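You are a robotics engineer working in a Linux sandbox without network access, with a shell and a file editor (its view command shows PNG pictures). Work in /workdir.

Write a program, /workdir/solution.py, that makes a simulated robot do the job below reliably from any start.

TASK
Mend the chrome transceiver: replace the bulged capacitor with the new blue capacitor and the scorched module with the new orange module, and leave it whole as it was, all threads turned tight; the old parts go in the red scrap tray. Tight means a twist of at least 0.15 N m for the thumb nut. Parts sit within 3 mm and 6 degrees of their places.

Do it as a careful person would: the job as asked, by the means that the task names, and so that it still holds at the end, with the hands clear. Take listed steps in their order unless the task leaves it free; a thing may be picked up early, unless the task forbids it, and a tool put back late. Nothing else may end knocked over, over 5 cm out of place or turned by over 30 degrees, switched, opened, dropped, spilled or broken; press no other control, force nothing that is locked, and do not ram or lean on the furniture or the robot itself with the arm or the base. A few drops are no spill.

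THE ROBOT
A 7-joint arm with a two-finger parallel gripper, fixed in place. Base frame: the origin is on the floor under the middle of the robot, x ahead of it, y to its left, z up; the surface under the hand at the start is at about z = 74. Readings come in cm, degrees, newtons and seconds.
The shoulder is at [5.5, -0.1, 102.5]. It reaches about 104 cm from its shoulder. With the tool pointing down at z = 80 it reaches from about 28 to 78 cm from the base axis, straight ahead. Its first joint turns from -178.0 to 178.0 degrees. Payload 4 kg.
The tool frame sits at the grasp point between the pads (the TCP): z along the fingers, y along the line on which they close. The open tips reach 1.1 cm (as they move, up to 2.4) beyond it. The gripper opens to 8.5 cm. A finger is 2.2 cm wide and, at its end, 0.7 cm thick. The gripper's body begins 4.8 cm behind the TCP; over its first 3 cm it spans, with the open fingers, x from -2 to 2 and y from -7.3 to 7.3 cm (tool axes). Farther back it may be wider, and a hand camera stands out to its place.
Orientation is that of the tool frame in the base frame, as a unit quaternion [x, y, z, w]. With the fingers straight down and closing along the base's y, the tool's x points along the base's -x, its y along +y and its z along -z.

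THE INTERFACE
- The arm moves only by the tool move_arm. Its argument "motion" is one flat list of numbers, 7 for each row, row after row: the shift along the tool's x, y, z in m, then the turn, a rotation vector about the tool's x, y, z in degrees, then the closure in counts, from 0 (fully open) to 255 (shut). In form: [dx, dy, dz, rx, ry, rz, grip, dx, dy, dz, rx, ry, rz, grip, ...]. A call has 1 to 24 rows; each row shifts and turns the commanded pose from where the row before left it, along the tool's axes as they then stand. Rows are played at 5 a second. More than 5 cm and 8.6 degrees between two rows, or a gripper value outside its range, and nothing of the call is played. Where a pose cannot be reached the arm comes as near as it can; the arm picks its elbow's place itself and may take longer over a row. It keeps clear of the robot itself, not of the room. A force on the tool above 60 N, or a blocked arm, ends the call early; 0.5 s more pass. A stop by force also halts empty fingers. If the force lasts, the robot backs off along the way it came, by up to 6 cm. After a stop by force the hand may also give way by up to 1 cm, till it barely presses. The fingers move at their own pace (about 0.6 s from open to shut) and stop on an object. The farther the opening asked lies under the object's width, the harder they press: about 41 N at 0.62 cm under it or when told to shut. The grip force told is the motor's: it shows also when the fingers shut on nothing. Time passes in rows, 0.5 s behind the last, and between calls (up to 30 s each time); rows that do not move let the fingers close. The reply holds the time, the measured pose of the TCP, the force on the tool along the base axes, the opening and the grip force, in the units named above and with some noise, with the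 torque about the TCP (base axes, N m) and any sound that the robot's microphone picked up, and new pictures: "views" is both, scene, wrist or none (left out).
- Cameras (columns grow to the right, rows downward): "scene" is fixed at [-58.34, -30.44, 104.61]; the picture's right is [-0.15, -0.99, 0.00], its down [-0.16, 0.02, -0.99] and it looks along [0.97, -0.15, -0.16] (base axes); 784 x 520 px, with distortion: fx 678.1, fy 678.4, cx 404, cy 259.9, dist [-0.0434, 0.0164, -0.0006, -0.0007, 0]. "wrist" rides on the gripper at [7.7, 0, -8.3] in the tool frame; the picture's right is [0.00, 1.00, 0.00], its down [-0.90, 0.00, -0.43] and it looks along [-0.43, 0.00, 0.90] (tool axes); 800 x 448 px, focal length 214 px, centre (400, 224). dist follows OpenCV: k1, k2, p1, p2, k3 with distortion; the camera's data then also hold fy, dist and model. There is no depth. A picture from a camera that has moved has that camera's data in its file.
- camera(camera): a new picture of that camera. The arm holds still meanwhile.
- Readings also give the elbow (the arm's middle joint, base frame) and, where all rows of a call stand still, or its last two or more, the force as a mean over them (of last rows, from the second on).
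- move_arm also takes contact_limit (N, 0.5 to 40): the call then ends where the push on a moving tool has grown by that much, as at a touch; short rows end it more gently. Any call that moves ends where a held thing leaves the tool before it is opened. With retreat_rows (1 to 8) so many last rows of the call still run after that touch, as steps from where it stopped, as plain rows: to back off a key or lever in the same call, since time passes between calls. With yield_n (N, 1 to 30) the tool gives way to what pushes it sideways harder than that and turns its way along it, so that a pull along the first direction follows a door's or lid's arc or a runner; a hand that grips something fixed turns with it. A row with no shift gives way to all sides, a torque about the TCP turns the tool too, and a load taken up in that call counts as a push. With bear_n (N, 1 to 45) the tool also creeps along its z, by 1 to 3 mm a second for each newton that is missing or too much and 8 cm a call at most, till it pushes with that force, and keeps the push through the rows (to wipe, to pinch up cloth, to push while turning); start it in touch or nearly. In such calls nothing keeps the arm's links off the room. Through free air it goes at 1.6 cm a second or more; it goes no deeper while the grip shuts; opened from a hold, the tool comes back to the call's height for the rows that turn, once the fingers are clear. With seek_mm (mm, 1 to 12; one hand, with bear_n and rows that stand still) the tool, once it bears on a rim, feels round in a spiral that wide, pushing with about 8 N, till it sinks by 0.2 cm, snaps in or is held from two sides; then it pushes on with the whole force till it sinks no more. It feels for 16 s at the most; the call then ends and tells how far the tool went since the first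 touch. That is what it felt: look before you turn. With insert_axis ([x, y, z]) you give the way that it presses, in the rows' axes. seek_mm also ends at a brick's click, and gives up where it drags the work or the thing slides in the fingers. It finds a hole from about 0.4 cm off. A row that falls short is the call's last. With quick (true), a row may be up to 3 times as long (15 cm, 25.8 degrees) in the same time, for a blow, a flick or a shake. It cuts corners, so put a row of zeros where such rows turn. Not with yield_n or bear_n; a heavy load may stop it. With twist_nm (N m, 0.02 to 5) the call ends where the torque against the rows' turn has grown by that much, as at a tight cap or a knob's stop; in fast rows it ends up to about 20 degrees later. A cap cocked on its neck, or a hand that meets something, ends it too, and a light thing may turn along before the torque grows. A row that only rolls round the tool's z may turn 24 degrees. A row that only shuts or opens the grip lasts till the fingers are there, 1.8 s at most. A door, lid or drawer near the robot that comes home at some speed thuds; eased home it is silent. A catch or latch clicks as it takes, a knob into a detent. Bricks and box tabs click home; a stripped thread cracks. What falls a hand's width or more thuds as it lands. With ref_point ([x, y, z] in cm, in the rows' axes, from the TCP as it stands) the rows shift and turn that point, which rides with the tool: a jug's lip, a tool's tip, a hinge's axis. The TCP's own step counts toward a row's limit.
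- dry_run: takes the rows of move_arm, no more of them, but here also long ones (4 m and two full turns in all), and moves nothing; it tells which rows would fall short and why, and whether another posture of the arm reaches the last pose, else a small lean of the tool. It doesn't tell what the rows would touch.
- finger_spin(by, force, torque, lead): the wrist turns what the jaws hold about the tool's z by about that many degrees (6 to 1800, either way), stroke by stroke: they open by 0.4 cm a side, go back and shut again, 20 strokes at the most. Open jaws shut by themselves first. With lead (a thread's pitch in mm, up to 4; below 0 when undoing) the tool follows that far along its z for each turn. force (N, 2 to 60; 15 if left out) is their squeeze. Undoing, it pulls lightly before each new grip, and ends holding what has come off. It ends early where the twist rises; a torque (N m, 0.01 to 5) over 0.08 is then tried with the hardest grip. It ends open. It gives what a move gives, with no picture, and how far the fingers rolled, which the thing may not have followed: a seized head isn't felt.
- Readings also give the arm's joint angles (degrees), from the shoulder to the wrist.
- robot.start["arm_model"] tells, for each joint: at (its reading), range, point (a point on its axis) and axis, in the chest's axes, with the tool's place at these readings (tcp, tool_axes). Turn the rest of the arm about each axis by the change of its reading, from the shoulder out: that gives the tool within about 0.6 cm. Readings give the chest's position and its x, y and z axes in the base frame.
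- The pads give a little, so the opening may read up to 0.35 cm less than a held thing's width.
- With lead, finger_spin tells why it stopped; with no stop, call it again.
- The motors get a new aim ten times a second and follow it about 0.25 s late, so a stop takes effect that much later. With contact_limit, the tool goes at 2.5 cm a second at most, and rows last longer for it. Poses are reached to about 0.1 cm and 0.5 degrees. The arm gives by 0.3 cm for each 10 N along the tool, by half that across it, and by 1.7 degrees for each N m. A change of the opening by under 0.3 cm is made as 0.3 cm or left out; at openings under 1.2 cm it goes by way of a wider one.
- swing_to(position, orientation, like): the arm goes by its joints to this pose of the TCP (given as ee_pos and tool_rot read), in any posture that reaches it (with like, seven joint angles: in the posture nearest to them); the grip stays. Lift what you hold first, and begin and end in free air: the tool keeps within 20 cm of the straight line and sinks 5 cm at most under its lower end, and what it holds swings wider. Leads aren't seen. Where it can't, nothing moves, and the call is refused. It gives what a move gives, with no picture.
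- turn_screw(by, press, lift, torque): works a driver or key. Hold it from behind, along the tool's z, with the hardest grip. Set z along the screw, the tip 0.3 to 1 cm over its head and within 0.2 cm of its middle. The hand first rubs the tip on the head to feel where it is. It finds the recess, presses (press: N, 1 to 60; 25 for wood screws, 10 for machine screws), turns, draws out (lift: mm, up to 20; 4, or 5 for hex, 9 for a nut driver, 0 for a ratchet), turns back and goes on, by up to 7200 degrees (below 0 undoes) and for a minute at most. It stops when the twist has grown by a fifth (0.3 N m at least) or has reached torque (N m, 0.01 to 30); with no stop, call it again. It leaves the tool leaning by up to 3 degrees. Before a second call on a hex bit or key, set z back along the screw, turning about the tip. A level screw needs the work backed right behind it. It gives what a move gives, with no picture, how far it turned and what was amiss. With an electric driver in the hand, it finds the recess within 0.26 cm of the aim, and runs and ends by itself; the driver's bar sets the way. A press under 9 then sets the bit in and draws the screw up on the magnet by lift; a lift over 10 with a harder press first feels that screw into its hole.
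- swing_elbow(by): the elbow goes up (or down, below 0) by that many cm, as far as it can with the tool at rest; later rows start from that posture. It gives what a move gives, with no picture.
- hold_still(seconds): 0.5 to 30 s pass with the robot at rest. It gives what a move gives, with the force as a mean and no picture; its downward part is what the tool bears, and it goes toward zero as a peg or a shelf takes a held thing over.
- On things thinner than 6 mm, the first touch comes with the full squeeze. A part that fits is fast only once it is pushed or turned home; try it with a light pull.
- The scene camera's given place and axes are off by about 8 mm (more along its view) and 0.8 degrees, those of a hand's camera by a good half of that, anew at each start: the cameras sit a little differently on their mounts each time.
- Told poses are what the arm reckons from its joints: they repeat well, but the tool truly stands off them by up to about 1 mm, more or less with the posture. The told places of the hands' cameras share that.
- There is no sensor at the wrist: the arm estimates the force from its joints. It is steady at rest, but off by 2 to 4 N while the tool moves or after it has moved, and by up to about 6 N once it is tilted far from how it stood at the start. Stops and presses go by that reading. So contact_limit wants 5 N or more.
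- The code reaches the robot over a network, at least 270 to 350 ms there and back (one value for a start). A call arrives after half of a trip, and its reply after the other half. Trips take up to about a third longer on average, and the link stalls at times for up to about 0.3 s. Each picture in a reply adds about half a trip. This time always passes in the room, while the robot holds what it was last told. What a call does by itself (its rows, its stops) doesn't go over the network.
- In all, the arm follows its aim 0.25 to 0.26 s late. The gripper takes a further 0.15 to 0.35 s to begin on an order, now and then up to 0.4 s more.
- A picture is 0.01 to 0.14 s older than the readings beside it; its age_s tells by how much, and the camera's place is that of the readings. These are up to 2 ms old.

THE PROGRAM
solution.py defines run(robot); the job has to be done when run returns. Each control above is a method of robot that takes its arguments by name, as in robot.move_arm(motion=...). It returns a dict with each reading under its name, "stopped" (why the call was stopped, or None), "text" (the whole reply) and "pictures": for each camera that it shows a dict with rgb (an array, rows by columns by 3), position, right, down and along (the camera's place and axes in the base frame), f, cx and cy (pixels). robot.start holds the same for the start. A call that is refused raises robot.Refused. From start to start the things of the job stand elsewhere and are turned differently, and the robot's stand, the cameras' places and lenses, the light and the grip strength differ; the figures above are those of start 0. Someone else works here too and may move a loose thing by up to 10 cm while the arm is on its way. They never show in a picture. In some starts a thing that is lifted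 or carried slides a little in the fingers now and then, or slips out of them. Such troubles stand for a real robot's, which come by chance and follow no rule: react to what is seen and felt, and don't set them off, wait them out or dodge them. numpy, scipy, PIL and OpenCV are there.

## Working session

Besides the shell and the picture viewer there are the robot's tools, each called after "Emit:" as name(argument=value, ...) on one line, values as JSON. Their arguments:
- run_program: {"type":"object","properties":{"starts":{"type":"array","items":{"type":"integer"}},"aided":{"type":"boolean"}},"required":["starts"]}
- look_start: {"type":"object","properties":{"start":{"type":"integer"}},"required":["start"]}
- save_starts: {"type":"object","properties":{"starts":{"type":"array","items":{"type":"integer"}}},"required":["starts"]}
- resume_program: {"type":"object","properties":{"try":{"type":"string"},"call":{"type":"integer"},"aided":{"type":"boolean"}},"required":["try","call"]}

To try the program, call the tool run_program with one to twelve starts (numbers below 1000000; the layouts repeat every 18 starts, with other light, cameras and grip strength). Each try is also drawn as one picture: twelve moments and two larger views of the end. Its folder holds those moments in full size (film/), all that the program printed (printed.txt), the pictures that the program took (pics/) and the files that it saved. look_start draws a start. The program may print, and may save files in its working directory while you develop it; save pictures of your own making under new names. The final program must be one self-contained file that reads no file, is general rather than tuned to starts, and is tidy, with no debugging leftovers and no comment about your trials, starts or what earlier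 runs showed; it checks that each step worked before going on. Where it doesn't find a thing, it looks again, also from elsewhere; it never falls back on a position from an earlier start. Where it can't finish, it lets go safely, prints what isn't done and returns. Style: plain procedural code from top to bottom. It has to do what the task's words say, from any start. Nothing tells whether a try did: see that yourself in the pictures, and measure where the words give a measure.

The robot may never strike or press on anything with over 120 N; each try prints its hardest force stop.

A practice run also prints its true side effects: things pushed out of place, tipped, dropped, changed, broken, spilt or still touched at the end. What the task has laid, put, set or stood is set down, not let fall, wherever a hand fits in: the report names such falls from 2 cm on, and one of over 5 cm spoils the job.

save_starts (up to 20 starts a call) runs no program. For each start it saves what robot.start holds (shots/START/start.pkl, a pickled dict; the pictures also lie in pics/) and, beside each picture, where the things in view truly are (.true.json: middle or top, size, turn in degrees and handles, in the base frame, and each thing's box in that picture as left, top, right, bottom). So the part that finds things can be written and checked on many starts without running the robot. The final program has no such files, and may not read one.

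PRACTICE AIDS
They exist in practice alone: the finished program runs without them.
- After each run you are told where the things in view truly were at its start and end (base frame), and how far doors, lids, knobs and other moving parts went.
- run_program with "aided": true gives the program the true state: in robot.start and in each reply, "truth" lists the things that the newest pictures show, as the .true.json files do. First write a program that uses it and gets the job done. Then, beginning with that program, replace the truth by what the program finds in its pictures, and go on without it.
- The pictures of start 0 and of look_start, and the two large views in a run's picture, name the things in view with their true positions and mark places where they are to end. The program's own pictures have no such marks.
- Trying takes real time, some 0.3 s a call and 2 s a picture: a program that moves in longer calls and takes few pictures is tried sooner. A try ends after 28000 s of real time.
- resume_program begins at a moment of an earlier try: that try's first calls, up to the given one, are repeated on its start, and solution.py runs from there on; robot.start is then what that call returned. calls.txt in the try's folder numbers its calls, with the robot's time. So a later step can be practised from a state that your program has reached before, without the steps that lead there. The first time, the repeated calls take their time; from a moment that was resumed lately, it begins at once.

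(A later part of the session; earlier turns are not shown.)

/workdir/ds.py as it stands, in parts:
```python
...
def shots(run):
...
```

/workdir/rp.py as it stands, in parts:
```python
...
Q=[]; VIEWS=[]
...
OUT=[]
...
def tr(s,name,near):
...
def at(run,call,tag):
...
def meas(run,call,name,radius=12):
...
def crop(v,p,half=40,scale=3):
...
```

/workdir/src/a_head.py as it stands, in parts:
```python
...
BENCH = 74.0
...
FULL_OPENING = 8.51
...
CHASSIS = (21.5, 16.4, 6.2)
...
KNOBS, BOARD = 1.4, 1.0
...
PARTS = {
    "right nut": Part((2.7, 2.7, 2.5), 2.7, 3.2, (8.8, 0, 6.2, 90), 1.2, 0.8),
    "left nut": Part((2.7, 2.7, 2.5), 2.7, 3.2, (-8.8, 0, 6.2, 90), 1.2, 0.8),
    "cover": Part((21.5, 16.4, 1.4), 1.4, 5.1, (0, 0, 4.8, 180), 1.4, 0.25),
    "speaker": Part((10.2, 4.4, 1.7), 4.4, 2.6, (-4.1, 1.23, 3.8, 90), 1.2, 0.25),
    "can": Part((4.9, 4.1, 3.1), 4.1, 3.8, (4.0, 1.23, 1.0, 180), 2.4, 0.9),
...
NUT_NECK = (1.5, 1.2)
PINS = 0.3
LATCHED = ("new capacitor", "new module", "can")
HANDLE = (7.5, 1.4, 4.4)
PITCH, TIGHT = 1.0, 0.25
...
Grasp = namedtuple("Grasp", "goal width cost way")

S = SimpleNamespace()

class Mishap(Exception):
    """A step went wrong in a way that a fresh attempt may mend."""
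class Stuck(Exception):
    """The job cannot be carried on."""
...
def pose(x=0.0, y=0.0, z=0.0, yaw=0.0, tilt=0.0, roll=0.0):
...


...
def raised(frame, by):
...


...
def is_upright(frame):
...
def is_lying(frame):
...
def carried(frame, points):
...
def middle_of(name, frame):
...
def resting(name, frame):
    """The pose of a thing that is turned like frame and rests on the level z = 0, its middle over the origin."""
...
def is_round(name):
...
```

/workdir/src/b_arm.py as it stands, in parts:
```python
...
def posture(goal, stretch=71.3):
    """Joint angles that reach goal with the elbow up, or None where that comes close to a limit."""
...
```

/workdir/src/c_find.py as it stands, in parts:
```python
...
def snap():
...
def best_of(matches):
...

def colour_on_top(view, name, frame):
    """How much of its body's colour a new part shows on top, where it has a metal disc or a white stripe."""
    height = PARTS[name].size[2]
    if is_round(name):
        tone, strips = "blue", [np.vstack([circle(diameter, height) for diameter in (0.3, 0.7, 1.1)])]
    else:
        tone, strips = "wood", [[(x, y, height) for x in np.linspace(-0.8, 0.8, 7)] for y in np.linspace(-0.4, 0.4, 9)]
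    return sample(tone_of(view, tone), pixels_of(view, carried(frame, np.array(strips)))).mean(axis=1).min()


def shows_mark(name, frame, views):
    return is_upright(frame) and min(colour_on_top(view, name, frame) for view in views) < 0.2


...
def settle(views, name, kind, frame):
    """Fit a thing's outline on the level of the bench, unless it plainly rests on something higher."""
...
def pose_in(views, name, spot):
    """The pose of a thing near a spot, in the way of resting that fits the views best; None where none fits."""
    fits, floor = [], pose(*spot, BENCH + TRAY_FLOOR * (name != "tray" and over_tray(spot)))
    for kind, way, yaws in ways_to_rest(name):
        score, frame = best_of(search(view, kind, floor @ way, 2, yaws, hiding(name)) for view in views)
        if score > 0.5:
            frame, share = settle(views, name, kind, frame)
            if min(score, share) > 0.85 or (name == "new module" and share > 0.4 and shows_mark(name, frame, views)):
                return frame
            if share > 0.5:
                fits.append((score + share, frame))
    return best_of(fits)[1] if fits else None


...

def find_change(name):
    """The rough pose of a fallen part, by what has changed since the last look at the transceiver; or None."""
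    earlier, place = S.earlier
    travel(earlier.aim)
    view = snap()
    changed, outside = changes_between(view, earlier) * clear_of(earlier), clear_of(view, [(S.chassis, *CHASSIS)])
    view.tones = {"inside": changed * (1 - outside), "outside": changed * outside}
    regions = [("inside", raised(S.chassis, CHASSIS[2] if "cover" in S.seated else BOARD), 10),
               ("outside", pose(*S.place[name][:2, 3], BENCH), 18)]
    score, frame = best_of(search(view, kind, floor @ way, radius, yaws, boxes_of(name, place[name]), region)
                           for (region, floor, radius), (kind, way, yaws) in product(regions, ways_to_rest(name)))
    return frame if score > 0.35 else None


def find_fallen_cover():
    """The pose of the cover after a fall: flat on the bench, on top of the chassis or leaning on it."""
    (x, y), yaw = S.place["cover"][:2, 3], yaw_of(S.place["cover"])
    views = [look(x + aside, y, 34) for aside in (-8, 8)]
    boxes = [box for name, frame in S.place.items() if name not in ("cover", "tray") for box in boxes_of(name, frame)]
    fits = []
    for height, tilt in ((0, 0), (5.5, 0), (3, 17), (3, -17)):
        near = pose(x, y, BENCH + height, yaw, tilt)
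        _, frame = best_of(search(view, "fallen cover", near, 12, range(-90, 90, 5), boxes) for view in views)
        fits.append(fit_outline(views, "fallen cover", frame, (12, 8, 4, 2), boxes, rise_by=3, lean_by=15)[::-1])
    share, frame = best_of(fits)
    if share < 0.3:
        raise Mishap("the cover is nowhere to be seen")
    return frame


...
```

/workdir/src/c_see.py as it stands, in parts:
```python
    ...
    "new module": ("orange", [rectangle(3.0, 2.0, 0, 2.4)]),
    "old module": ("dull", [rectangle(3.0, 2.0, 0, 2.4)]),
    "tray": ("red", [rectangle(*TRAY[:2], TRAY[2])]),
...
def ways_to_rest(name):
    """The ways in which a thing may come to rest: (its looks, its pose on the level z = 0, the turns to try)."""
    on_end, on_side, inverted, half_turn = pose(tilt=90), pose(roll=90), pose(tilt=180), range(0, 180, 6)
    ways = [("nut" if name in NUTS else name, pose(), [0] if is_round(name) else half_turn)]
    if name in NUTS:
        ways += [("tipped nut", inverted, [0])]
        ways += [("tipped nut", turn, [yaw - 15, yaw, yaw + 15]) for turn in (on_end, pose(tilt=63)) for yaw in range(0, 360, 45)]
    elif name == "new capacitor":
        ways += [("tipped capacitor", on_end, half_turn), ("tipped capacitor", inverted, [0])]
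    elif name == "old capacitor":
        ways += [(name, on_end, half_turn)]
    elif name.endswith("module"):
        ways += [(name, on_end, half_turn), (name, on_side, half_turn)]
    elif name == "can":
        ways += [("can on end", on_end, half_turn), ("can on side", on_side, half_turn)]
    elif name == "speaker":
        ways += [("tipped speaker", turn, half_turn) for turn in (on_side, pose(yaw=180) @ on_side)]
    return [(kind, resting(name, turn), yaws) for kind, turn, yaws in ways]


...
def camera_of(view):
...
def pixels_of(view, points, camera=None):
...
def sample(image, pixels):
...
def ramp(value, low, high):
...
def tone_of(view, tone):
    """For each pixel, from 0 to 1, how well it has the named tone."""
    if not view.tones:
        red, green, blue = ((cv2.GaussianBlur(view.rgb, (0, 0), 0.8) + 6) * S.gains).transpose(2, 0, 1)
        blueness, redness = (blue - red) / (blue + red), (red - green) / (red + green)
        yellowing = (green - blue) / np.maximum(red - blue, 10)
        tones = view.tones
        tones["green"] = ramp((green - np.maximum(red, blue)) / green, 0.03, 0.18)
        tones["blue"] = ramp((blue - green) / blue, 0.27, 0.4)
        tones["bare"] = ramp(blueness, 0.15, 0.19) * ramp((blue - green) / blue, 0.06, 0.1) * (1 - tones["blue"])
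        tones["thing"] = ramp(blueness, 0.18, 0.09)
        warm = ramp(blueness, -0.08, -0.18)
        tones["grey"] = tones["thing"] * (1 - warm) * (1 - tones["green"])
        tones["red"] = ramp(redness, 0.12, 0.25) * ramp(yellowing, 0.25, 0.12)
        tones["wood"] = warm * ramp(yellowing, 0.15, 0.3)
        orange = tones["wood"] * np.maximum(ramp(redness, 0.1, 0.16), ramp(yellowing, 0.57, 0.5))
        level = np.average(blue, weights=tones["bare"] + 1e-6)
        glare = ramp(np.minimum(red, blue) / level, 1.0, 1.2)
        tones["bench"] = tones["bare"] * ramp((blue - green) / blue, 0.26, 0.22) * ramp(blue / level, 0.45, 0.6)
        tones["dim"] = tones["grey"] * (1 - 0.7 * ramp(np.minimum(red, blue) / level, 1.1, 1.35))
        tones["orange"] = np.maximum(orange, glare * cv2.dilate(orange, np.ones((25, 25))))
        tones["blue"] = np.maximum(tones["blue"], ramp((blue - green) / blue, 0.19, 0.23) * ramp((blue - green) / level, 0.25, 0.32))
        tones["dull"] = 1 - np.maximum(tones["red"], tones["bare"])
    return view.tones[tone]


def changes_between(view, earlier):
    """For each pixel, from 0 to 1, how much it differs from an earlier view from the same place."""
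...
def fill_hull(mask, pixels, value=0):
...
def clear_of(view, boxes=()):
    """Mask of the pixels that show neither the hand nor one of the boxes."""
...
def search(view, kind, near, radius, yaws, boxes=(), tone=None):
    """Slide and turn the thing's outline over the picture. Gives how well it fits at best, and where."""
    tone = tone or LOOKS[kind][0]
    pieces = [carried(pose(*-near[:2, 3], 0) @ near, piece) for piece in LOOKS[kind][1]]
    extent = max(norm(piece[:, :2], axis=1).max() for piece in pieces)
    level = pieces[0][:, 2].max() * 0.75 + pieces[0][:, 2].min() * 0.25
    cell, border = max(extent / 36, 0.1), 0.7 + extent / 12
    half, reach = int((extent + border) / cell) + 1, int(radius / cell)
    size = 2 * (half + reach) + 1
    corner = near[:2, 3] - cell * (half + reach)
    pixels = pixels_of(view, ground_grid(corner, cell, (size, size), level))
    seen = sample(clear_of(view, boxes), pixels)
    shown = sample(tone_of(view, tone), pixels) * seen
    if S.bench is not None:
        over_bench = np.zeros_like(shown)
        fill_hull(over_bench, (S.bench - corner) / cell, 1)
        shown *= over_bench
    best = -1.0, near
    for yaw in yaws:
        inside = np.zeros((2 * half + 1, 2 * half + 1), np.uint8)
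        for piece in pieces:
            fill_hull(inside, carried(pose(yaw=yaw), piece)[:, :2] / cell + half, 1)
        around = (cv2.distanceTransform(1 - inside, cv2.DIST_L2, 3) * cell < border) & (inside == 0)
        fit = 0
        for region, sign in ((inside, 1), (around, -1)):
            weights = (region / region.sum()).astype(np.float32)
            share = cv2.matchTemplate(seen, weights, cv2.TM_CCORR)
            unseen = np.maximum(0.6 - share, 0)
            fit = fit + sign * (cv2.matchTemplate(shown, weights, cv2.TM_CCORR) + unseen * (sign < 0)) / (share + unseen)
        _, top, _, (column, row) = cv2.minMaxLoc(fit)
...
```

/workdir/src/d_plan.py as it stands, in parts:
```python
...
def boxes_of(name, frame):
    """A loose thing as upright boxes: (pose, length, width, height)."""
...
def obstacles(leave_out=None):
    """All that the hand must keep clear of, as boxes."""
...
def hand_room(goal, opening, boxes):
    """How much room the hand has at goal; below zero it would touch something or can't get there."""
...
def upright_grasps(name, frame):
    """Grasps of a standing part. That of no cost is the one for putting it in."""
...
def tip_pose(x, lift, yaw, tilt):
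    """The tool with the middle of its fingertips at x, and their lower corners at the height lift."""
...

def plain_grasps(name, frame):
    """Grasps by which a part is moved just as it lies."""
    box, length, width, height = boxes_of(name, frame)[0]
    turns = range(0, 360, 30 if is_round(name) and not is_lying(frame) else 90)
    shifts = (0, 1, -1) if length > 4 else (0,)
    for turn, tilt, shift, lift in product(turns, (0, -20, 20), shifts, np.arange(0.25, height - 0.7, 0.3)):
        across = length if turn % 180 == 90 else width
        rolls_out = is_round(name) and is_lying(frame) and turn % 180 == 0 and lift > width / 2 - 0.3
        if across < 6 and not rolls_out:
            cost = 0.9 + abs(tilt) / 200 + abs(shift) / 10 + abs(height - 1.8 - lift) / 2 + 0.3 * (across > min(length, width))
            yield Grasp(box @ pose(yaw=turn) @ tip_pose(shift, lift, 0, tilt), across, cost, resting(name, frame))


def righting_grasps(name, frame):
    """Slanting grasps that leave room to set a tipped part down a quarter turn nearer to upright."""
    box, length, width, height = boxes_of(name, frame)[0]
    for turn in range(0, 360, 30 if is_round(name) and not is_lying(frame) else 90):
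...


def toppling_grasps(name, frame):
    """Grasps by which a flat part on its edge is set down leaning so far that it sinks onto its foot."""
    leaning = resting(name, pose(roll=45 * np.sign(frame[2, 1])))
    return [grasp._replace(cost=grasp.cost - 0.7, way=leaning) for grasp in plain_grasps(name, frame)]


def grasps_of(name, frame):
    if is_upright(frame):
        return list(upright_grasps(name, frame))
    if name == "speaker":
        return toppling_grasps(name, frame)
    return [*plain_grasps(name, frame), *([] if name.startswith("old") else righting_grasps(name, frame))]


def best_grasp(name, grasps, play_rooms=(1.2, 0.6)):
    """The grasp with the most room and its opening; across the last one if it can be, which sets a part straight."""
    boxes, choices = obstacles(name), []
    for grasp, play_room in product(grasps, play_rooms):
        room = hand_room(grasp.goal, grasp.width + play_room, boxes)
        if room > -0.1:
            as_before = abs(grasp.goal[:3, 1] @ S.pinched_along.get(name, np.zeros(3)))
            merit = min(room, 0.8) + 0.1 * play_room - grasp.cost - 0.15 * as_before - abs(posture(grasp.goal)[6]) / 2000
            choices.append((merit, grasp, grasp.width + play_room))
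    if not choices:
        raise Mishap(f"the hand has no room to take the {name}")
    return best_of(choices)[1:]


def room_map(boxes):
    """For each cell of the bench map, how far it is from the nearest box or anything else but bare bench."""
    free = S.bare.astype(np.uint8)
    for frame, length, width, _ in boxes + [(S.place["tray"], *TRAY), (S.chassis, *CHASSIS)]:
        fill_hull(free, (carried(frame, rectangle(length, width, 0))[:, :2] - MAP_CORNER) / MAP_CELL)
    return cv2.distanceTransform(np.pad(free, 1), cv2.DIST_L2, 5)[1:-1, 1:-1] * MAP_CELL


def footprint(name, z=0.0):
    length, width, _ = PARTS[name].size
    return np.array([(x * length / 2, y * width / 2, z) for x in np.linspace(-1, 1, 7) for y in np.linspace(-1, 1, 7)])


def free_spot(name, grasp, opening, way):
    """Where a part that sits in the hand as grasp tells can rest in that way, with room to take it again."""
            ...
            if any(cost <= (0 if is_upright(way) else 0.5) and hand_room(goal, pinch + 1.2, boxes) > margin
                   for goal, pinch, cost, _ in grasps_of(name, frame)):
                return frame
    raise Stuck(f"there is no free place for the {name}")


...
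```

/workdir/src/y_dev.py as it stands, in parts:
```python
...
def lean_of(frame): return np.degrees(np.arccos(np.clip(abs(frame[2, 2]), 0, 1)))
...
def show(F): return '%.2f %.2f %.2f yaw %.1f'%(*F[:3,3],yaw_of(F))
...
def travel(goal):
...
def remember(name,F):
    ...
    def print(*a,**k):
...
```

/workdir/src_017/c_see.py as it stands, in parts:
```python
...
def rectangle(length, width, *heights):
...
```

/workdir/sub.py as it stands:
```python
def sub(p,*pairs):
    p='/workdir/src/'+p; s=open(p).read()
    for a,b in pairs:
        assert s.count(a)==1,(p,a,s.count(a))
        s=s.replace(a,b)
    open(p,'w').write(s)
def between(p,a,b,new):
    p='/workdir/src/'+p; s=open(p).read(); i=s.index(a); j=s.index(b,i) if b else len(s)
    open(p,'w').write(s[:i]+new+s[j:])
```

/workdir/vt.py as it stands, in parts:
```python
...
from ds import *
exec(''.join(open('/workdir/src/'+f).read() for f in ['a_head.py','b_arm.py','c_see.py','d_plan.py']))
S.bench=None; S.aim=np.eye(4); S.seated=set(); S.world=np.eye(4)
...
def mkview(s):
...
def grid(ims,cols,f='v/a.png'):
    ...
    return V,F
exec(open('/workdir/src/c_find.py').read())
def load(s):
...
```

View /workdir/v/a.png

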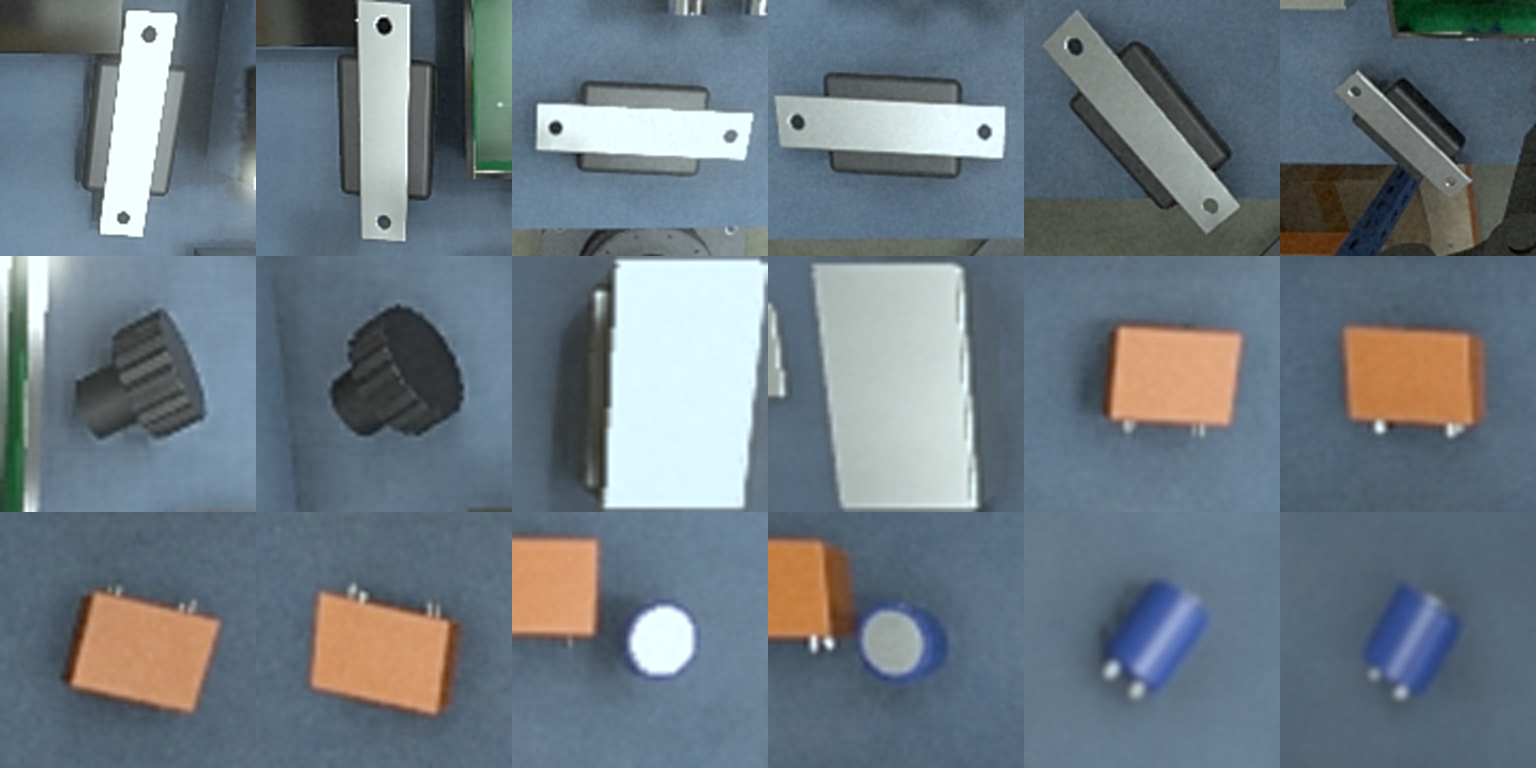

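```bash
cd /workdir; python - <<'E'
from rp import *
for run,a,b in [('027_start4',337,356),('027_start6',966,995),('027_start8',736,775)]:
    print(run); 
    import subprocess
    L=[l.split() for l in open(f'runs/{run}/calls.txt')]
    print(' '.join('%s:%s:%s'%(l[0],l[1],l[3][:2]) for l in L if l[0].isdigit() and a<=int(l[0])<=b))
    for s in shots(run):
        if a<=s['call']<=b and s['tag'].startswith('find_chassis'): print(s['call'],{k:np.round(v[:3,3],1).tolist() for k,v in s['state']['place'].items()},s['state']['fallen'],s['state']['held'])
E
cat runs/027_start4/printed.txt
```

```text
027_start4
337:1229.9:mo 338:1232.6:sw 339:1233.8:mo 340:1236.5:sw 341:1237.7:mo 342:1242.6:mo 343:1246.1:sw 344:1247.3:mo 345:1249.8:mo 346:1251.7:mo 347:1253.3:mo 348:1261.9:mo 349:1267.5:mo 350:1270.1:mo 351:1271.5:mo 352:1272.9:mo 353:1273.9:mo 354:1277.7:sw 355:1278.9:mo 356:1280.7:mo
337 {'tray': [21.5, 4.4, 74.0], 'new module': [29.3, -6.8, 74.0], 'new capacitor': [8.2, -14.0, 74.0], 'right nut': [14.0, -16.0, 74.0], 'left nut': [28.0, -15.1, 74.0], 'cover': [-26.0, -3.0, 74.0], 'speaker': [-13.0, -15.0, 74.0], 'can': [-5.6, -16.0, 76.0]} None None
355 {'tray': [21.5, 4.4, 74.0], 'new module': [29.3, -6.8, 74.0], 'new capacitor': [8.2, -14.0, 74.0], 'right nut': [14.0, -16.0, 74.0], 'left nut': [28.0, -15.1, 74.0], 'cover': [-26.0, -3.0, 74.0], 'speaker': [-13.0, -15.0, 74.0]} None None
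027_start6
966:2903.1:mo 967:2906.8:sw 968:2908.1:mo 969:2910.5:sw 970:2911.7:mo 971:2914.5:mo 972:2916.5:sw 973:2917.7:mo 974:2920.4:mo 975:2921.4:mo 976:2922.8:mo 977:2924.3:mo 978:2926.7:sw 979:2927.9:mo 980:2931.6:sw 981:2932.9:mo 982:2935.2:sw 983:2936.5:mo 984:2938.3:mo 985:2940.3:sw 986:2941.5:mo 987:2944.1:mo 988:2945.2:mo 989:2946.7:mo 990:2948.3:mo 991:2950.6:sw 992:2951.8:mo 993:2955.6:sw 994:2956.8:mo 995:2959.2:sw
966 {'tray': [19.8, 3.1, 74.0], 'left nut': [28.2, -15.1, 74.0], 'cover': [-26.0, 0.1, 74.0], 'speaker': [-13.0, -15.0, 74.0], 'can': [0.0, -15.0, 74.0], 'old module': [18.1, 2.7, 75.4], 'new capacitor': [-22.0, -13.0, 74.0]} None None
979 {'tray': [19.8, 3.1, 74.0], 'left nut': [28.2, -15.1, 74.0], 'cover': [-26.0, 0.1, 74.0], 'speaker': [-13.0, -15.0, 74.0], 'can': [0.0, -15.0, 74.0], 'old module': [18.1, 2.7, 75.4], 'new capacitor': [-21.9, -13.0, 74.0]} None None
992 {'tray': [19.8, 3.1, 74.0], 'left nut': [28.2, -15.1, 74.0], 'cover': [-26.0, 0.1, 74.0], 'speaker': [-13.0, -15.0, 74.0], 'can': [0.0, -15.0, 74.0], 'old module': [18.1, 2.7, 75.4], 'new capacitor': [-21.9, -13.0, 74.0]} None None
027_start8
736:2196.1:mo 737:2199.2:sw 738:2200.4:mo 739:2202.9:sw 740:2204.1:mo 741:2209.6:sw 742:2210.8:mo 743:2213.9:sw 744:2215.1:mo 745:2217.1:mo 746:2221.5:sw 747:2222.7:mo 748:2225.5:mo 749:2226.6:mo 750:2228.2:mo 751:2229.7:mo 752:2232.7:sw 753:2233.9:mo 754:2236.9:sw 755:2238.2:mo 756:2240.4:sw 757:2241.7:mo 758:2247.3:sw 759:2248.6:mo 760:2251.7:sw 761:2252.9:mo 762:2254.4:mo 763:2258.8:sw 764:2260.2:mo 765:2262.9:mo 766:2263.9:mo 767:2265.4:mo 768:2266.5:mo 769:2268.0:mo 770:2269.6:mo 771:2272.4:sw 772:2273.6:mo 773:2276.8:sw 774:2278.0:mo 775:2280.3:sw
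736 {'tray': [19.0, 4.7, 74.0], 'left nut': [13.0, -16.0, 74.0], 'cover': [-26.1, 0.0, 74.0], 'old capacitor': [17.2, 4.0, 75.3], 'can': [0.0, -15.0, 74.0], 'old module': [20.1, 3.4, 75.4], 'right nut': [-7.0, -15.0, 74.0], 'new capacitor': [-14.7, -16.0, 74.9]} None None
753 {'tray': [19.0, 4.7, 74.0], 'left nut': [13.0, -16.0, 74.0], 'cover': [-26.1, 0.0, 74.0], 'old capacitor': [17.2, 4.0, 75.3], 'can': [0.0, -15.0, 74.0], 'old module': [20.1, 3.4, 75.4], 'right nut': [-7.0, -15.0, 74.0], 'new capacitor': [-14.7, -15.9, 74.9]} None None
772 {'tray': [19.0, 4.7, 74.0], 'left nut': [13.0, -16.0, 74.0], 'cover': [-26.1, 0.0, 74.0], 'old capacitor': [17.2, 4.0, 75.3], 'can': [0.0, -15.0, 74.0], 'old module': [20.1, 3.4, 75.4], 'right nut': [-7.0, -15.0, 74.0], 'new capacitor': [-14.7, -15.9, 74.9]} None None
FAILED old capacitor
FAILED can
FAILED new capacitor
sim 1993.6 real 1486 cpu 133
```

```bash
cd /workdir; cat > t18.py <<'E'
from rp import *
import collections
F=meas('027_start4',337,'can'); remember('can',F); F=S.place['can']
boxes=obstacles('can'); 
for g in grasps_of('can',F):
    if g.cost<0.5:
        room=hand_room(g.goal,g.width+0.6,boxes); S.aim=g.goal; t0=time.process_time()
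        try: r=show(free_spot('can',inv(g.goal)@F,g.width+1,g.way))
        except Stuck as e: r='stuck'
        print(show(g.goal),'lean %.0f cost %.2f room %.2f'%(lean_of(g.goal),g.cost,room),r,'%.1fs'%(time.process_time()-t0))
print(S.fixtures and [(np.round(f[0][:2,3],1),f[1:]) for f in S.fixtures], carried(inv(S.world),S.shoulder))
m=room_map(boxes); cv2.imwrite('v/a.png',cv2.resize(np.clip(m[::-1]*40+60*(m[::-1]>0),0,255).astype(np.uint8),None,fx=5,fy=5,interpolation=0))
F=meas('027_start7',207,'speaker')
for g in list(upright_grasps('speaker',F))[:14]: print(show(g.goal),lean_of(g.goal).round(),hand_room(g.goal,5,obstacles('speaker')),posture(g.goal,80) is not None)
print(carried(inv(S.world),S.shoulder))
E
python t18.py
```

```text
027_start4 339 can
   true [ -4.11 -16.    76.1 ] err [ 0.26  0.03 -0.05] tilt 90 90 z [ 1. -0.  0.] ['can/t0 0.35', 'can on end/t90 0.41', 'can on sid/t90 0.84']
   grasp -2.61 -15.98 77.99 yaw 179.91 lean 28 w 4.9 o 5.5 cost 0.39
-2.61 -15.98 77.99 yaw 179.91 lean 28 cost 0.39 room 0.83 stuck 1.3s
-2.43 -15.98 77.95 yaw 179.91 lean 35 cost 0.32 room 0.65 -4.00 -16.00 74.00 yaw 90.00 0.4s
-2.43 -15.98 78.20 yaw 179.91 lean 35 cost 0.44 room 0.75 -4.00 -16.00 74.00 yaw 90.00 0.4s
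-2.28 -15.98 77.87 yaw 179.91 lean 42 cost 0.32 room 0.63 -32.00 -16.00 74.00 yaw 180.00 0.4s
-2.28 -15.98 78.12 yaw 179.91 lean 42 cost 0.44 room 0.63 -32.00 -16.00 74.00 yaw 180.00 0.4s
-2.23 -15.98 77.82 yaw -0.09 lean 45 cost 0.45 room 0.63 -24.00 -16.00 74.00 yaw 180.00 0.3s
[(array([20. , -9.1]), (10.0, 5.1, 1.3)), (array([21.5, 14.9]), (10.0, 5.1, 1.3))] [  9.33 -62.01 102.49]
027_start7 209 speaker
   true [-12.91 -16.72  74.8 ] err [-0.   -0.08  0.05] tilt 180 0 z [0. 0. 1.] ['speaker/t0 0.53', 'tipped spe/t90 0.18', 'tipped spe/t90 0.21']
   the hand has no room to take the speaker
-12.91 -16.81 76.60 yaw -51.56 0.0 -1.0309755669817289 True
-13.09 -16.58 76.57 yaw -51.56 12.0 -0.9562214022147604 True
-12.73 -17.04 76.57 yaw -51.56 12.0 -9.0 False
-13.27 -16.36 76.48 yaw -51.56 24.0 -1.0106280244252428 True
-12.56 -17.25 76.48 yaw -51.56 24.0 -9.0 False
-13.43 -16.16 76.33 yaw -51.56 36.0 -1.0268496674141119 True
-12.40 -17.45 76.33 yaw -51.56 36.0 -9.0 False
-12.91 -16.81 76.60 yaw 128.44 0.0 -9.0 False
-12.73 -17.04 76.57 yaw 128.44 12.0 -9.0 False
-13.09 -16.58 76.57 yaw 128.44 12.0 -9.0 False
-12.56 -17.25 76.48 yaw 128.44 24.0 -9.0 False
-13.27 -16.36 76.48 yaw 128.44 24.0 -9.0 False
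-12.40 -17.45 76.33 yaw 128.44 36.0 -9.0 False
-13.43 -16.16 76.33 yaw 128.44 36.0 -9.0 False
[ -3.84 -51.66 102.46]
```

```bash
cd /workdir; cp -r src src_027; python - <<'E'
from sub import *
sub('c_see.py',('''    extent = max(norm(piece[:, :2], axis=1).max() for piece in pieces)
    level = pieces[0][:, 2].max() * 0.75 + pieces[0][:, 2].min() * 0.25
''','''    level = pieces[0][:, 2].max() * 0.75 + pieces[0][:, 2].min() * 0.25
    eye = camera_of(view)[:3, 3] - (*near[:2, 3], 0)
    outlines = [[eye[:2] + (carried(pose(yaw=yaw), piece) - eye)[:, :2] * (eye[2] - level) / (eye[2] - piece[:, 2:])
                 for piece in pieces] for yaw in yaws]
    extent = max(norm(piece, axis=1).max() for outline in outlines for piece in outline)
'''),('''    for yaw in yaws:
        inside = np.zeros((2 * half + 1, 2 * half + 1), np.uint8)
        for piece in pieces:
            fill_hull(inside, carried(pose(yaw=yaw), piece)[:, :2] / cell + half, 1)
''','''    for yaw, outline in zip(yaws, outlines):
        inside = np.zeros((2 * half + 1, 2 * half + 1), np.uint8)
        for piece in outline:
            fill_hull(inside, piece / cell + half, 1)
'''),('''    "old module": ("dull",''','''    "tipped module": ("orange", [rectangle(3.0, 2.0, PINS, 2.4)]),
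    "old module": ("dull",'''),
('''    elif name.endswith("module"):
        ways += [(name, on_end, half_turn), (name, on_side, half_turn)]
''','''    elif name.endswith("module"):
        ways += [("tipped module" if name == "new module" else name, turn, half_turn) for turn in (on_end, on_side)]
'''),('''for turn in (on_side, pose(yaw=180) @ on_side)]''','''for turn in (inverted, on_side, pose(yaw=180) @ on_side)]'''))
E
cat > t17.py <<'E'
from rp import *
_s=search
def s2(view,kind,near,radius,*a,**k):
    r=_s(view,kind,near,radius,*a,**k)
    if radius==2: OUT.append('%.2f'%r[0])
    return r
vt.search=s2
for run,call,name in [('027_start2',233,'speaker'),('027_start1',234,'speaker'),('027_start3',220,'speaker'),('027_start7',207,'speaker'),('027_start4',225,'speaker'),('027_start6',252,'speaker'),('027_start6',670,'new module'),('027_start7',578,'new module'),('027_start3',423,'new module'),('027_start3',401,'new module'),('027_start4',433,'new module'),('027_start5',505,'new module'),('027_start4',337,'can'),('027_start5',375,'can')]:
    try: F=meas(run,call,name)
    except Exception as e: print('EXC',repr(e)); F=None
E
python t17.py | sed "s/'//g; s/tipped //g"
```

```text
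027_start2 235 speaker
   true [-14.49  -6.57  74.8 ] err [0.1  0.01 0.05] tilt 180 180 z [ 0.  0. -1.] [0.71, 0.83, speaker/t0 0.39, 0.79, 0.90, spe/t180 0.77, 0.53, 0.54, spe/t90 0.12, 0.52, 0.58, spe/t90 0.14]
   grasp -14.40 -6.74 76.88 yaw -94.42 lean 20 w 4.4 o 5.0 cost 0.57
027_start1 236 speaker
   true [ -9.15 -14.6   74.8 ] err [-0.11  0.08  0.05] tilt 180 180 z [ 0. -0. -1.] [0.82, 0.83, speaker/t0 0.76, 0.86, 0.85, spe/t180 0.95]
   grasp -10.09 -14.48 76.88 yaw -3.00 lean 20 w 4.4 o 5.0 cost 0.47
027_start3 222 speaker
   true [-17.48  -7.5   74.8 ] err [ 0.13 -0.    0.05] tilt 180 0 z [0. 0. 1.] [0.74, 0.88, speaker/t0 0.79, 0.79, 0.85, spe/t180 0.82, 0.48, 0.50, spe/t90 0.17, 0.45, 0.49]
   grasp -17.36 -7.50 76.60 yaw -0.14 lean 0 w 4.4 o 5.6 cost 0.00
027_start7 209 speaker
   true [-12.91 -16.72  74.8 ] err [ 0.01 -0.06  0.05] tilt 180 180 z [-0.  0. -1.] [0.80, 0.70, speaker/t0 0.52, 0.76, 0.67, spe/t180 0.67, 0.53, 0.75, spe/t90 0.46, 0.55, 0.64, spe/t90 0.18]
   grasp -14.02 -15.34 77.48 yaw -52.39 lean 20 w 4.4 o 5.6 cost 0.87
027_start4 227 speaker
   true [-11.61 -15.88  74.8 ] err [ 0.21 -0.02  0.05] tilt 0 0 z [0. 0. 1.] [0.85, 0.85, speaker/t0 0.95, 0.81, 0.82, spe/t180 0.73, 0.53, 0.55, spe/t90 0.12, 0.53, 0.53, spe/t90 -0.14]
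   grasp -11.40 -15.89 76.60 yaw -14.73 lean 0 w 4.4 o 5.6 cost 0.00
027_start6 254 speaker
   true [-10.77 -14.41  74.8 ] err [ 0.17 -0.    0.05] tilt 0 0 z [0. 0. 1.] [0.89, 0.87, speaker/t0 0.95]
   grasp -10.59 -14.41 76.60 yaw -149.26 lean 0 w 4.4 o 5.6 cost 0.00
027_start6 672 new module
   true [-25.05 -12.02  75.  ] err [0.18 0.17 0.2 ] tilt 90 180 z [-0. -0. -1.] [0.87, 0.88, new module/t0 0.77, col t0 1.00, col t0 1.00, 0.87, 0.89, mod/t90 0.64, 0.91, 0.90, mod/t90 0.89, col t90 1.00, col t90 1.00, col t0 1.00, col t0 1.00]
   grasp -23.44 -11.93 76.85 yaw 176.96 lean 35 w 2.0 o 3.2 cost 0.32
027_start7 580 new module
   true [ 18.98 -16.    75.  ] err [ 0.07 -0.22  0.2 ] tilt 90 180 z [-0. -0. -1.] [0.89, 0.89, new module/t0 0.72, col t0 1.00, col t0 1.00, 0.86, 0.90, mod/t90 0.55, 0.84, 0.84, mod/t90 0.95, col t90 0.88, col t90 0.93, col t0 1.00, col t0 1.00]
   grasp 19.39 -14.63 76.85 yaw -101.86 lean 35 w 3.0 o 4.2 cost 0.32
027_start3 425 new module
   true [ 28.01 -14.91  75.  ] err [-0.13 -0.13  0.  ] tilt 90 90 z [-0.5   0.87 -0.  ] [0.89, 0.88, new module/t0 0.68, col t0 1.00, col t0 1.00, 0.88, 0.85, mod/t90 0.50, 0.89, 0.92, mod/t90 0.54, col t0 1.00, col t0 1.00, col t0 1.00, col t0 1.00, col t90 1.00, col t90 0.20]
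   grasp 27.17 -13.80 76.85 yaw -60.07 lean 35 w 3.0 o 4.2 cost 0.32
027_start3 403 new module
   true [ 14.93 -15.87  75.2 ] err [-0.01 -0.01  0.  ] tilt 180 180 z [ 0.  0. -1.] [0.86, 0.88, new module/t0 0.66, col t0 1.00, col t0 1.00, 0.80, 0.86, mod/t90 0.34, 0.75, 0.76, mod/t90 0.61, col t0 1.00, col t0 1.00, col t0 1.00, col t0 1.00, col t90 1.00, col t90 0.98]
   grasp 15.45 -14.54 76.89 yaw -111.66 lean 28 w 3.0 o 4.2 cost 0.39
027_start4 435 new module
   true [ -0.08 -16.21  75.5 ] err [ 0.23 -0.03  0.  ] tilt 90 90 z [ 1.   -0.03  0.  ] [0.67, 0.69, new module/t0 0.59, col t0 0.91, col t0 1.00, 0.86, 0.88, mod/t90 0.97, col t90 0.00, col t90 1.00, col t90 0.52, col t90 1.00]
   grasp 1.57 -16.28 76.85 yaw 178.24 lean 35 w 2.0 o 3.2 cost 0.32
027_start5 507 new module
   true [-13.96 -14.93  75.5 ] err [0.04 0.07 0.  ] tilt 90 90 z [ 1. -0.  0.] [0.61, 0.68, new module/t0 0.28, 0.79, 0.88, mod/t90 0.98, col t90 0.00, col t90 1.00, col t90 0.67, col t90 1.00]
   grasp -12.67 -14.86 76.89 yaw 179.83 lean 28 w 2.0 o 3.2 cost 0.39
027_start4 339 can
   true [ -4.11 -16.    76.1 ] err [ 0.26  0.03 -0.05] tilt 90 90 z [ 1. -0.  0.] [0.59, 0.78, can/t0 0.35, 0.50, 0.82, can on end/t90 0.41, 0.48, 0.87, can on sid/t90 0.84]
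   grasp -2.61 -15.98 77.99 yaw 179.91 lean 28 w 4.9 o 5.5 cost 0.39
027_start5 377 can
   true [ -7.03 -14.94  76.5 ] err [ 0.05  0.1  -0.05] tilt 90 90 z [1. 0. 0.] [0.79, 0.86, can/t0 0.36, 0.72, 0.92, can on end/t90 0.76, 0.68, 0.85, can on sid/t90 0.35]
   grasp -5.55 -14.84 78.75 yaw -179.97 lean 35 w 4.1 o 5.3 cost 0.32
```

```bash
cd /workdir; cat > t19.py <<'E'
from rp import *
ims=[]
for run,call,name in [('027_start6',670,'new module'),('027_start7',578,'new module'),('027_start3',423,'new module'),('027_start3',401,'new module')]:
    s=at(run,call,'measure'); c,t=tr(s,name,middle_of(name,S.place[name]))
    for q in Q[:6]:
        ims.append(crop(mkview(q),c,24,2) if q['tag'][:4] in('meas','mark') else np.zeros((256,256,3),np.uint8))
for run,call in [('027_start4',225),('027_start6',252),('027_start3',220)]:
    s=at(run,call,'measure'); c,t=tr(s,'speaker',middle_of('speaker',S.place['speaker']))
    for q in Q[:2]: ims.append(crop(mkview(q),c,60,2))
grid(ims,6)
E
python t19.py
```

```text
(no output)
```

View /workdir/v/a.png

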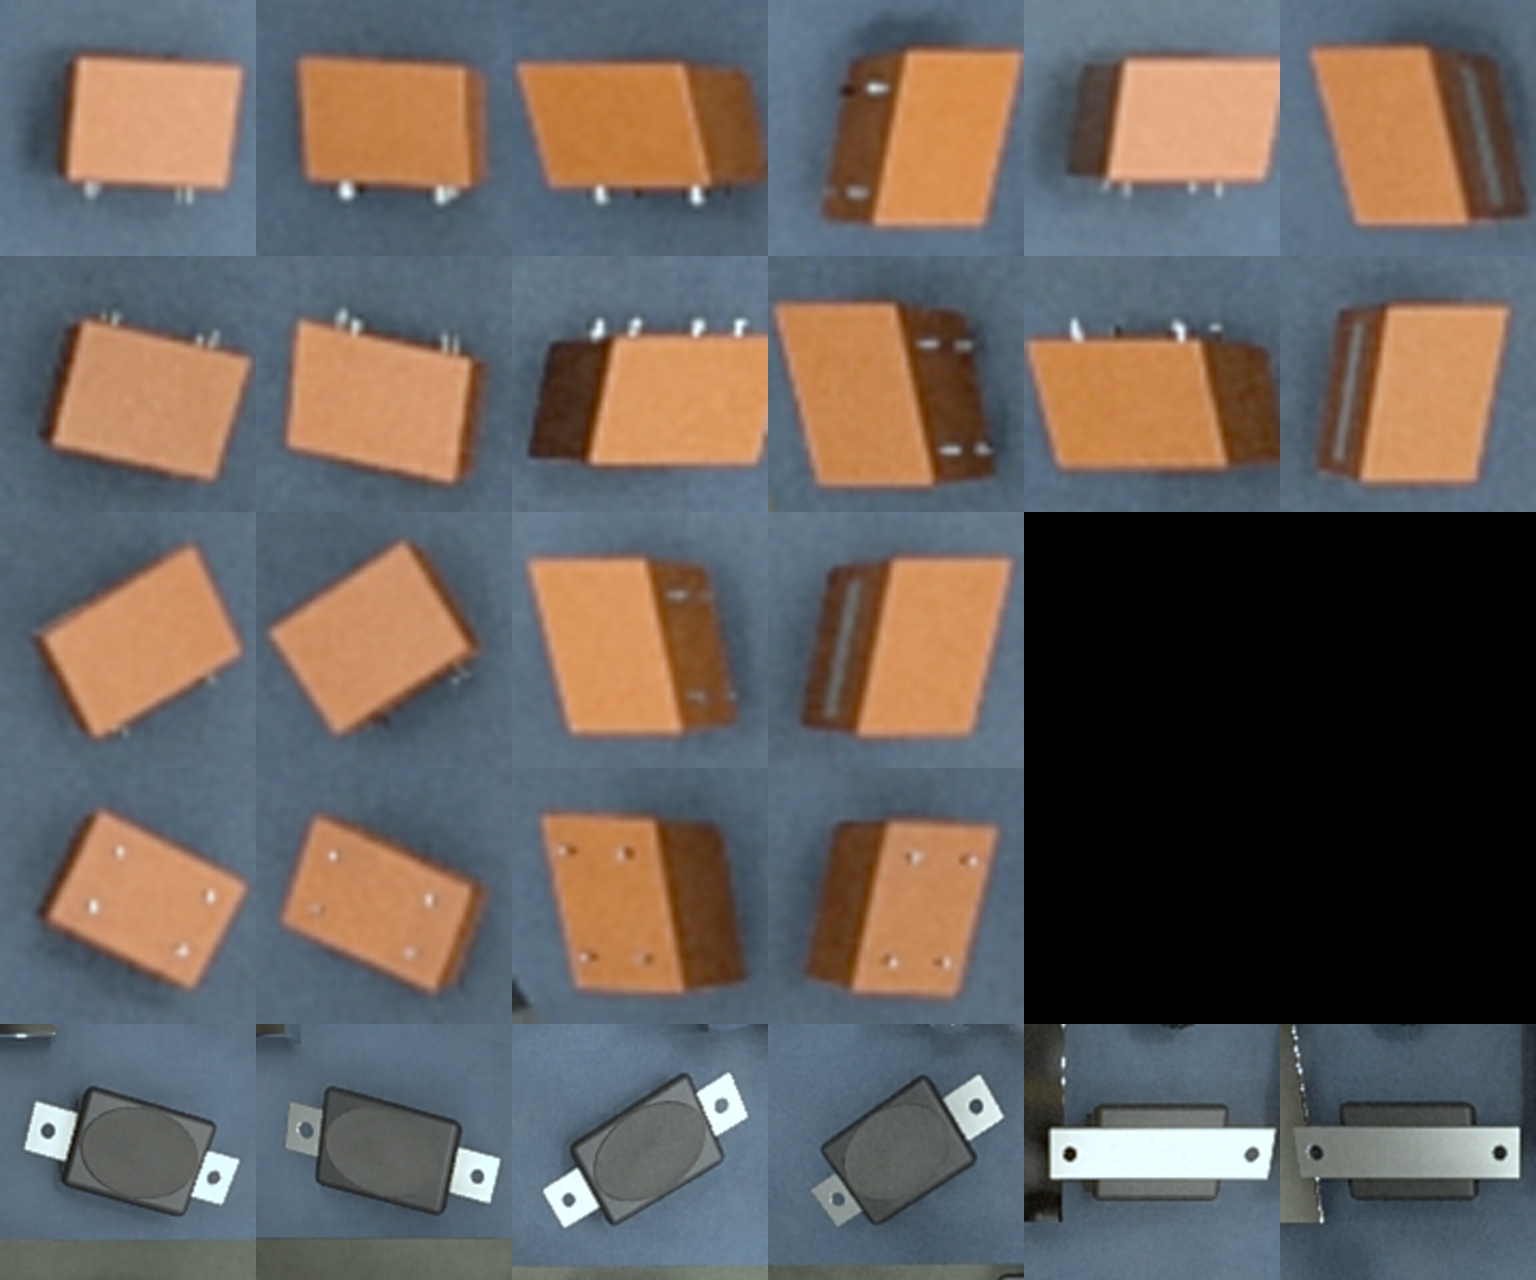

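```bash
cd /workdir; python - <<'E'
from sub import *
sub('c_see.py',('''        warm = ramp(blueness, -0.08, -0.18)
''','''        tones["warmth"], tones["light"] = ramp(blueness, 0, -1) + 0.01, green / 255
        warm = ramp(blueness, -0.08, -0.18)
'''))
between('c_find.py','def colour_on_top','def shows_mark','''def profile_of(view, tone, frame, length, ys):
    """The mean of a tone along strips that run in the frame's x, at these y."""
    strips = np.array([[(x, y, 0) for x in np.linspace(-length / 2, length / 2, 7)] for y in ys])
    return sample(tone_of(view, tone), pixels_of(view, carried(frame, strips))).mean(axis=1)


def colour_on_top(view, name, frame):
    """How much of its body's colour a new part shows on top, where it has a metal disc or a white stripe."""
    top = frame @ pose(z=PARTS[name].size[2])
    if is_round(name):
        return profile_of(view, "blue", top, 0.8, np.linspace(-0.4, 0.4, 7)).mean()
    warmth = profile_of(view, "warmth", top, 1.6, np.linspace(-0.9, 0.9, 19))
    return ramp((warmth[5:-5] / np.minimum(warmth[:-10], warmth[10:])).min(), 0.5, 1)


def shows_bar(frame, views):
    """Whether a bright bar runs across the flat speaker's top, as it does when that lies on its face."""
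    top = raised(frame @ pose(z=PARTS["speaker"].size[2] / 2), 0.7)
    lights = [profile_of(view, "light", top, 4.0, (-1.7, 0, 1.7)) for view in views]
    return max(middle / max(left, right, 0.01) for left, middle, right in lights) > 1.4


''')
sub('c_find.py',('''        if score > 0.5:
            frame, share = settle(views, name, kind, frame)
''','''        if score > 0.5:
            frame, share = settle(views, name, kind, frame)
            if name == "speaker" and not is_lying(frame) and shows_bar(frame, views) == is_upright(frame):
                continue
'''))
between('c_find.py','def find_change','def find_fallen_cover','''def find_change(name):
    """The rough pose of a fallen part, by what has changed since the last look at the transceiver; or None."""
    earlier, place = S.earlier
    travel(earlier.aim)
    view, boxes = snap(), boxes_of(name, place[name])
    changed, outside = changes_between(view, earlier) * clear_of(earlier), clear_of(view, [(S.chassis, *CHASSIS)])
    view.tones = {"changed": changed, "inside": changed * (1 - outside), "outside": changed * outside}
    regions = [("inside", raised(S.chassis, CHASSIS[2] if "cover" in S.seated else BOARD), 10),
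               ("outside", pose(*S.place[name][:2, 3], BENCH), 18)]
    trials = [(region, floor @ way, radius, kind, yaws)
              for (region, floor, radius), (kind, way, yaws) in product(regions, ways_to_rest(name))]
    if name == "speaker":
        leaning = [pose(z=level) @ resting(name, pose(tilt=tilt)) for level, tilt in SPEAKER_PERCHES]
        trials += [("changed", S.chassis @ way, 12, name, range(0, 360, 8)) for way in leaning]
    matches = []
    for region, near, radius, kind, yaws in trials:
        _, near = search(view, kind, near, radius, yaws, boxes, region)
        matches.append(search(view, kind, near, 1.5, range(-9, 10, 3), boxes, region))
    score, frame = best_of(matches)
    return frame if score > 0.35 else None


''')
sub('a_head.py',('''PINS = 0.3
''','''PINS = 0.3
SPEAKER_PERCHES = ((6.0, 0), (3.8, 0), (3.8, 15), (1.0, 18), (1.0, 35))
'''))
between('d_plan.py','def plain_grasps','def righting_grasps','''def plain_grasps(name, frame):
    """Grasps by which a part is moved just as it lies; one that is askew to it may turn it a little."""
    box, length, width, height = boxes_of(name, frame)[0]
    way = pose() if is_upright(frame) else resting(name, frame)
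    shifts, lifts = np.linspace(-1, 1, 5) * (2 if length > 6 else 1), np.arange(max(height - 2.4, 0.25), height - 0.7, 0.3)
    for turn, tilt, shift, lift in product(range(0, 360, 15), (0, -15, 15, -30, 30), shifts, lifts):
        along, across = (width, length) if 45 < turn % 180 < 135 else (length, width)
        askew = np.radians(abs((turn + 45) % 90 - 45)) * (is_lying(frame) or not is_round(name))
        span = across * np.cos(askew) + min(along, across + 1) * np.sin(askew)
        rolls_out = is_round(name) and is_lying(frame) and not 45 < turn % 180 < 135 and lift > width / 2 - 0.3
        if across < 6 and askew < 0.6 and not rolls_out:
            cost = 0.9 + askew + abs(tilt) / 150 + abs(shift) / along + abs(height - 1.8 - lift) / 2 + 0.2 * (across > along)
            yield Grasp(box @ pose(yaw=turn) @ tip_pose(shift, lift, 0, tilt), span, cost, way)


''')
between('d_plan.py','def toppling_grasps','def room_map','''def toppling_grasps(name, frame):
    """Grasps by which a tipped flat part is set down leaning so far that it sinks onto its foot."""
    if is_lying(frame):
        leaning = resting(name, pose(roll=45 * np.sign(frame[2, 1])))
        yield from (grasp._replace(cost=grasp.cost - 0.7, way=leaning) for grasp in plain_grasps(name, frame) if grasp.cost < 1.2)
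        return
    box, _, width, _ = boxes_of(name, frame)[0]
    for turn, tilt in product((0, 180), (50, 56, 62)):
        side = box @ pose(yaw=turn)
        leaning = pose(-3) @ resting(name, pose(tilt=112) @ inv(side) @ frame)
        yield Grasp(side @ tip_pose(-1.2, 0.25, 0, tilt), width, 0.3 + abs(tilt - 56) / 100, leaning)


def grasps_of(name, frame):
    """The grasps that bring a part nearer to its seat, and those that only move it."""
    if is_upright(frame):
        useful = upright_grasps(name, frame)
    elif name.startswith("old"):
        useful = []
    else:
        useful = toppling_grasps(name, frame) if name == "speaker" else righting_grasps(name, frame)
    return list(useful), [] if name == "cover" else list(plain_grasps(name, frame))


def best_grasp(name, frame, grasps, play_rooms):
    """The grasp with the most room, and its opening.

    It lies across the last one if it can, which sets a part straight, and differs from those that failed.
    """
    boxes, best = obstacles(name), (-np.inf, None, None)
    for grasp, play_room in product(sorted(grasps, key=lambda grasp: grasp.cost), play_rooms):
        opening = min(grasp.width + play_room, FULL_OPENING)
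        merit = 0.1 * play_room - grasp.cost - 0.15 * abs(grasp.goal[:3, 1] @ S.pinched_along.get(name, np.zeros(3)))
        merit -= 0.4 * sum(abs(goal[:3, 1] @ grasp.goal[:3, 1]) > 0.9 and goal[:3, 2] @ grasp.goal[:3, 2] > 0.98 for goal in S.missed)
        room = hand_room(grasp.goal, opening, boxes) if merit + 0.8 > best[0] else -9.0
        if room > -0.1:
            merit += min(room, 0.8) - abs(posture(grasp.goal)[6]) / 2000
            turns_it = 0 < grasp.cost < PLAIN and not is_upright(frame)
            if merit > best[0] and not (turns_it and free_spot(name, inv(grasp.goal) @ frame, opening + 0.5, grasp.way) is None):
                best = merit, grasp, opening
    if best[1] is None:
        raise Mishap(f"the hand has no room to take the {name}")
    return best[1:]


''')
sub('d_plan.py',('cost = 0.9 + askew','cost = PLAIN + askew'),
('''                   for goal, pinch, cost, _ in grasps_of(name, frame)):
                return frame
    raise Stuck(f"there is no free place for the {name}")
''','''                   for goal, pinch, cost, _ in useful_grasps(name, frame)):
                return frame
    return None
'''),
('''def grasps_of(name, frame):
    """The grasps that bring a part nearer to its seat, and those that only move it."""
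    if is_upright(frame):
        useful = upright_grasps(name, frame)
    elif name.startswith("old"):
        useful = []
    else:
        useful = toppling_grasps(name, frame) if name == "speaker" else righting_grasps(name, frame)
    return list(useful), [] if name == "cover" else list(plain_grasps(name, frame))
''','''def useful_grasps(name, frame):
    """The grasps that bring a part nearer to where it belongs."""
    if is_upright(frame):
        return upright_grasps(name, frame)
    if name.startswith("old"):
        return plain_grasps(name, frame)
    return toppling_grasps(name, frame) if name == "speaker" else righting_grasps(name, frame)
'''))
sub('a_head.py',('''S = SimpleNamespace()''','''PLAIN = 0.9

S = SimpleNamespace()'''))
E
grep -n "grasps_of\|best_grasp\|free_spot" src/*.py
```

```text
src/d_plan.py:137:def best_grasp(name, frame, grasps, play_rooms):
src/d_plan.py:151:            if merit > best[0] and not (turns_it and free_spot(name, inv(grasp.goal) @ frame, opening + 0.5, grasp.way) is None):
src/d_plan.py:171:def free_spot(name, grasp, opening, way):
src/e_job.py:73:    grasp, opening = best_grasp(name, grasps_of(name, frame))
src/e_job.py:87:    grasp, opening = best_grasp(name, grasps, (3.0, 2.0, 1.2, 0.6))
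src/e_job.py:129:    set_down(name, free_spot(name, S.grasp, S.held_width + 1.0, S.way))
src/e_job.py:238:        S.kept_for[name] = free_spot(name, inv(seat_grasp(name)) @ seat_of(name), PARTS[name].pinch + 1.0, pose())
src/z_tail.py:25:            if time.process_time()-t>3 and n in('free_spot','best_grasp'): log('   cpu',n,round(time.process_time()-t,1))
src/z_tail.py:27:for _n in 'take_out take_up park discard insert snap_in unscrew screw_down stand_up free_spot install lay_aside find_transceiver survey recover fish_out'.split(): _wrap(_n)
```

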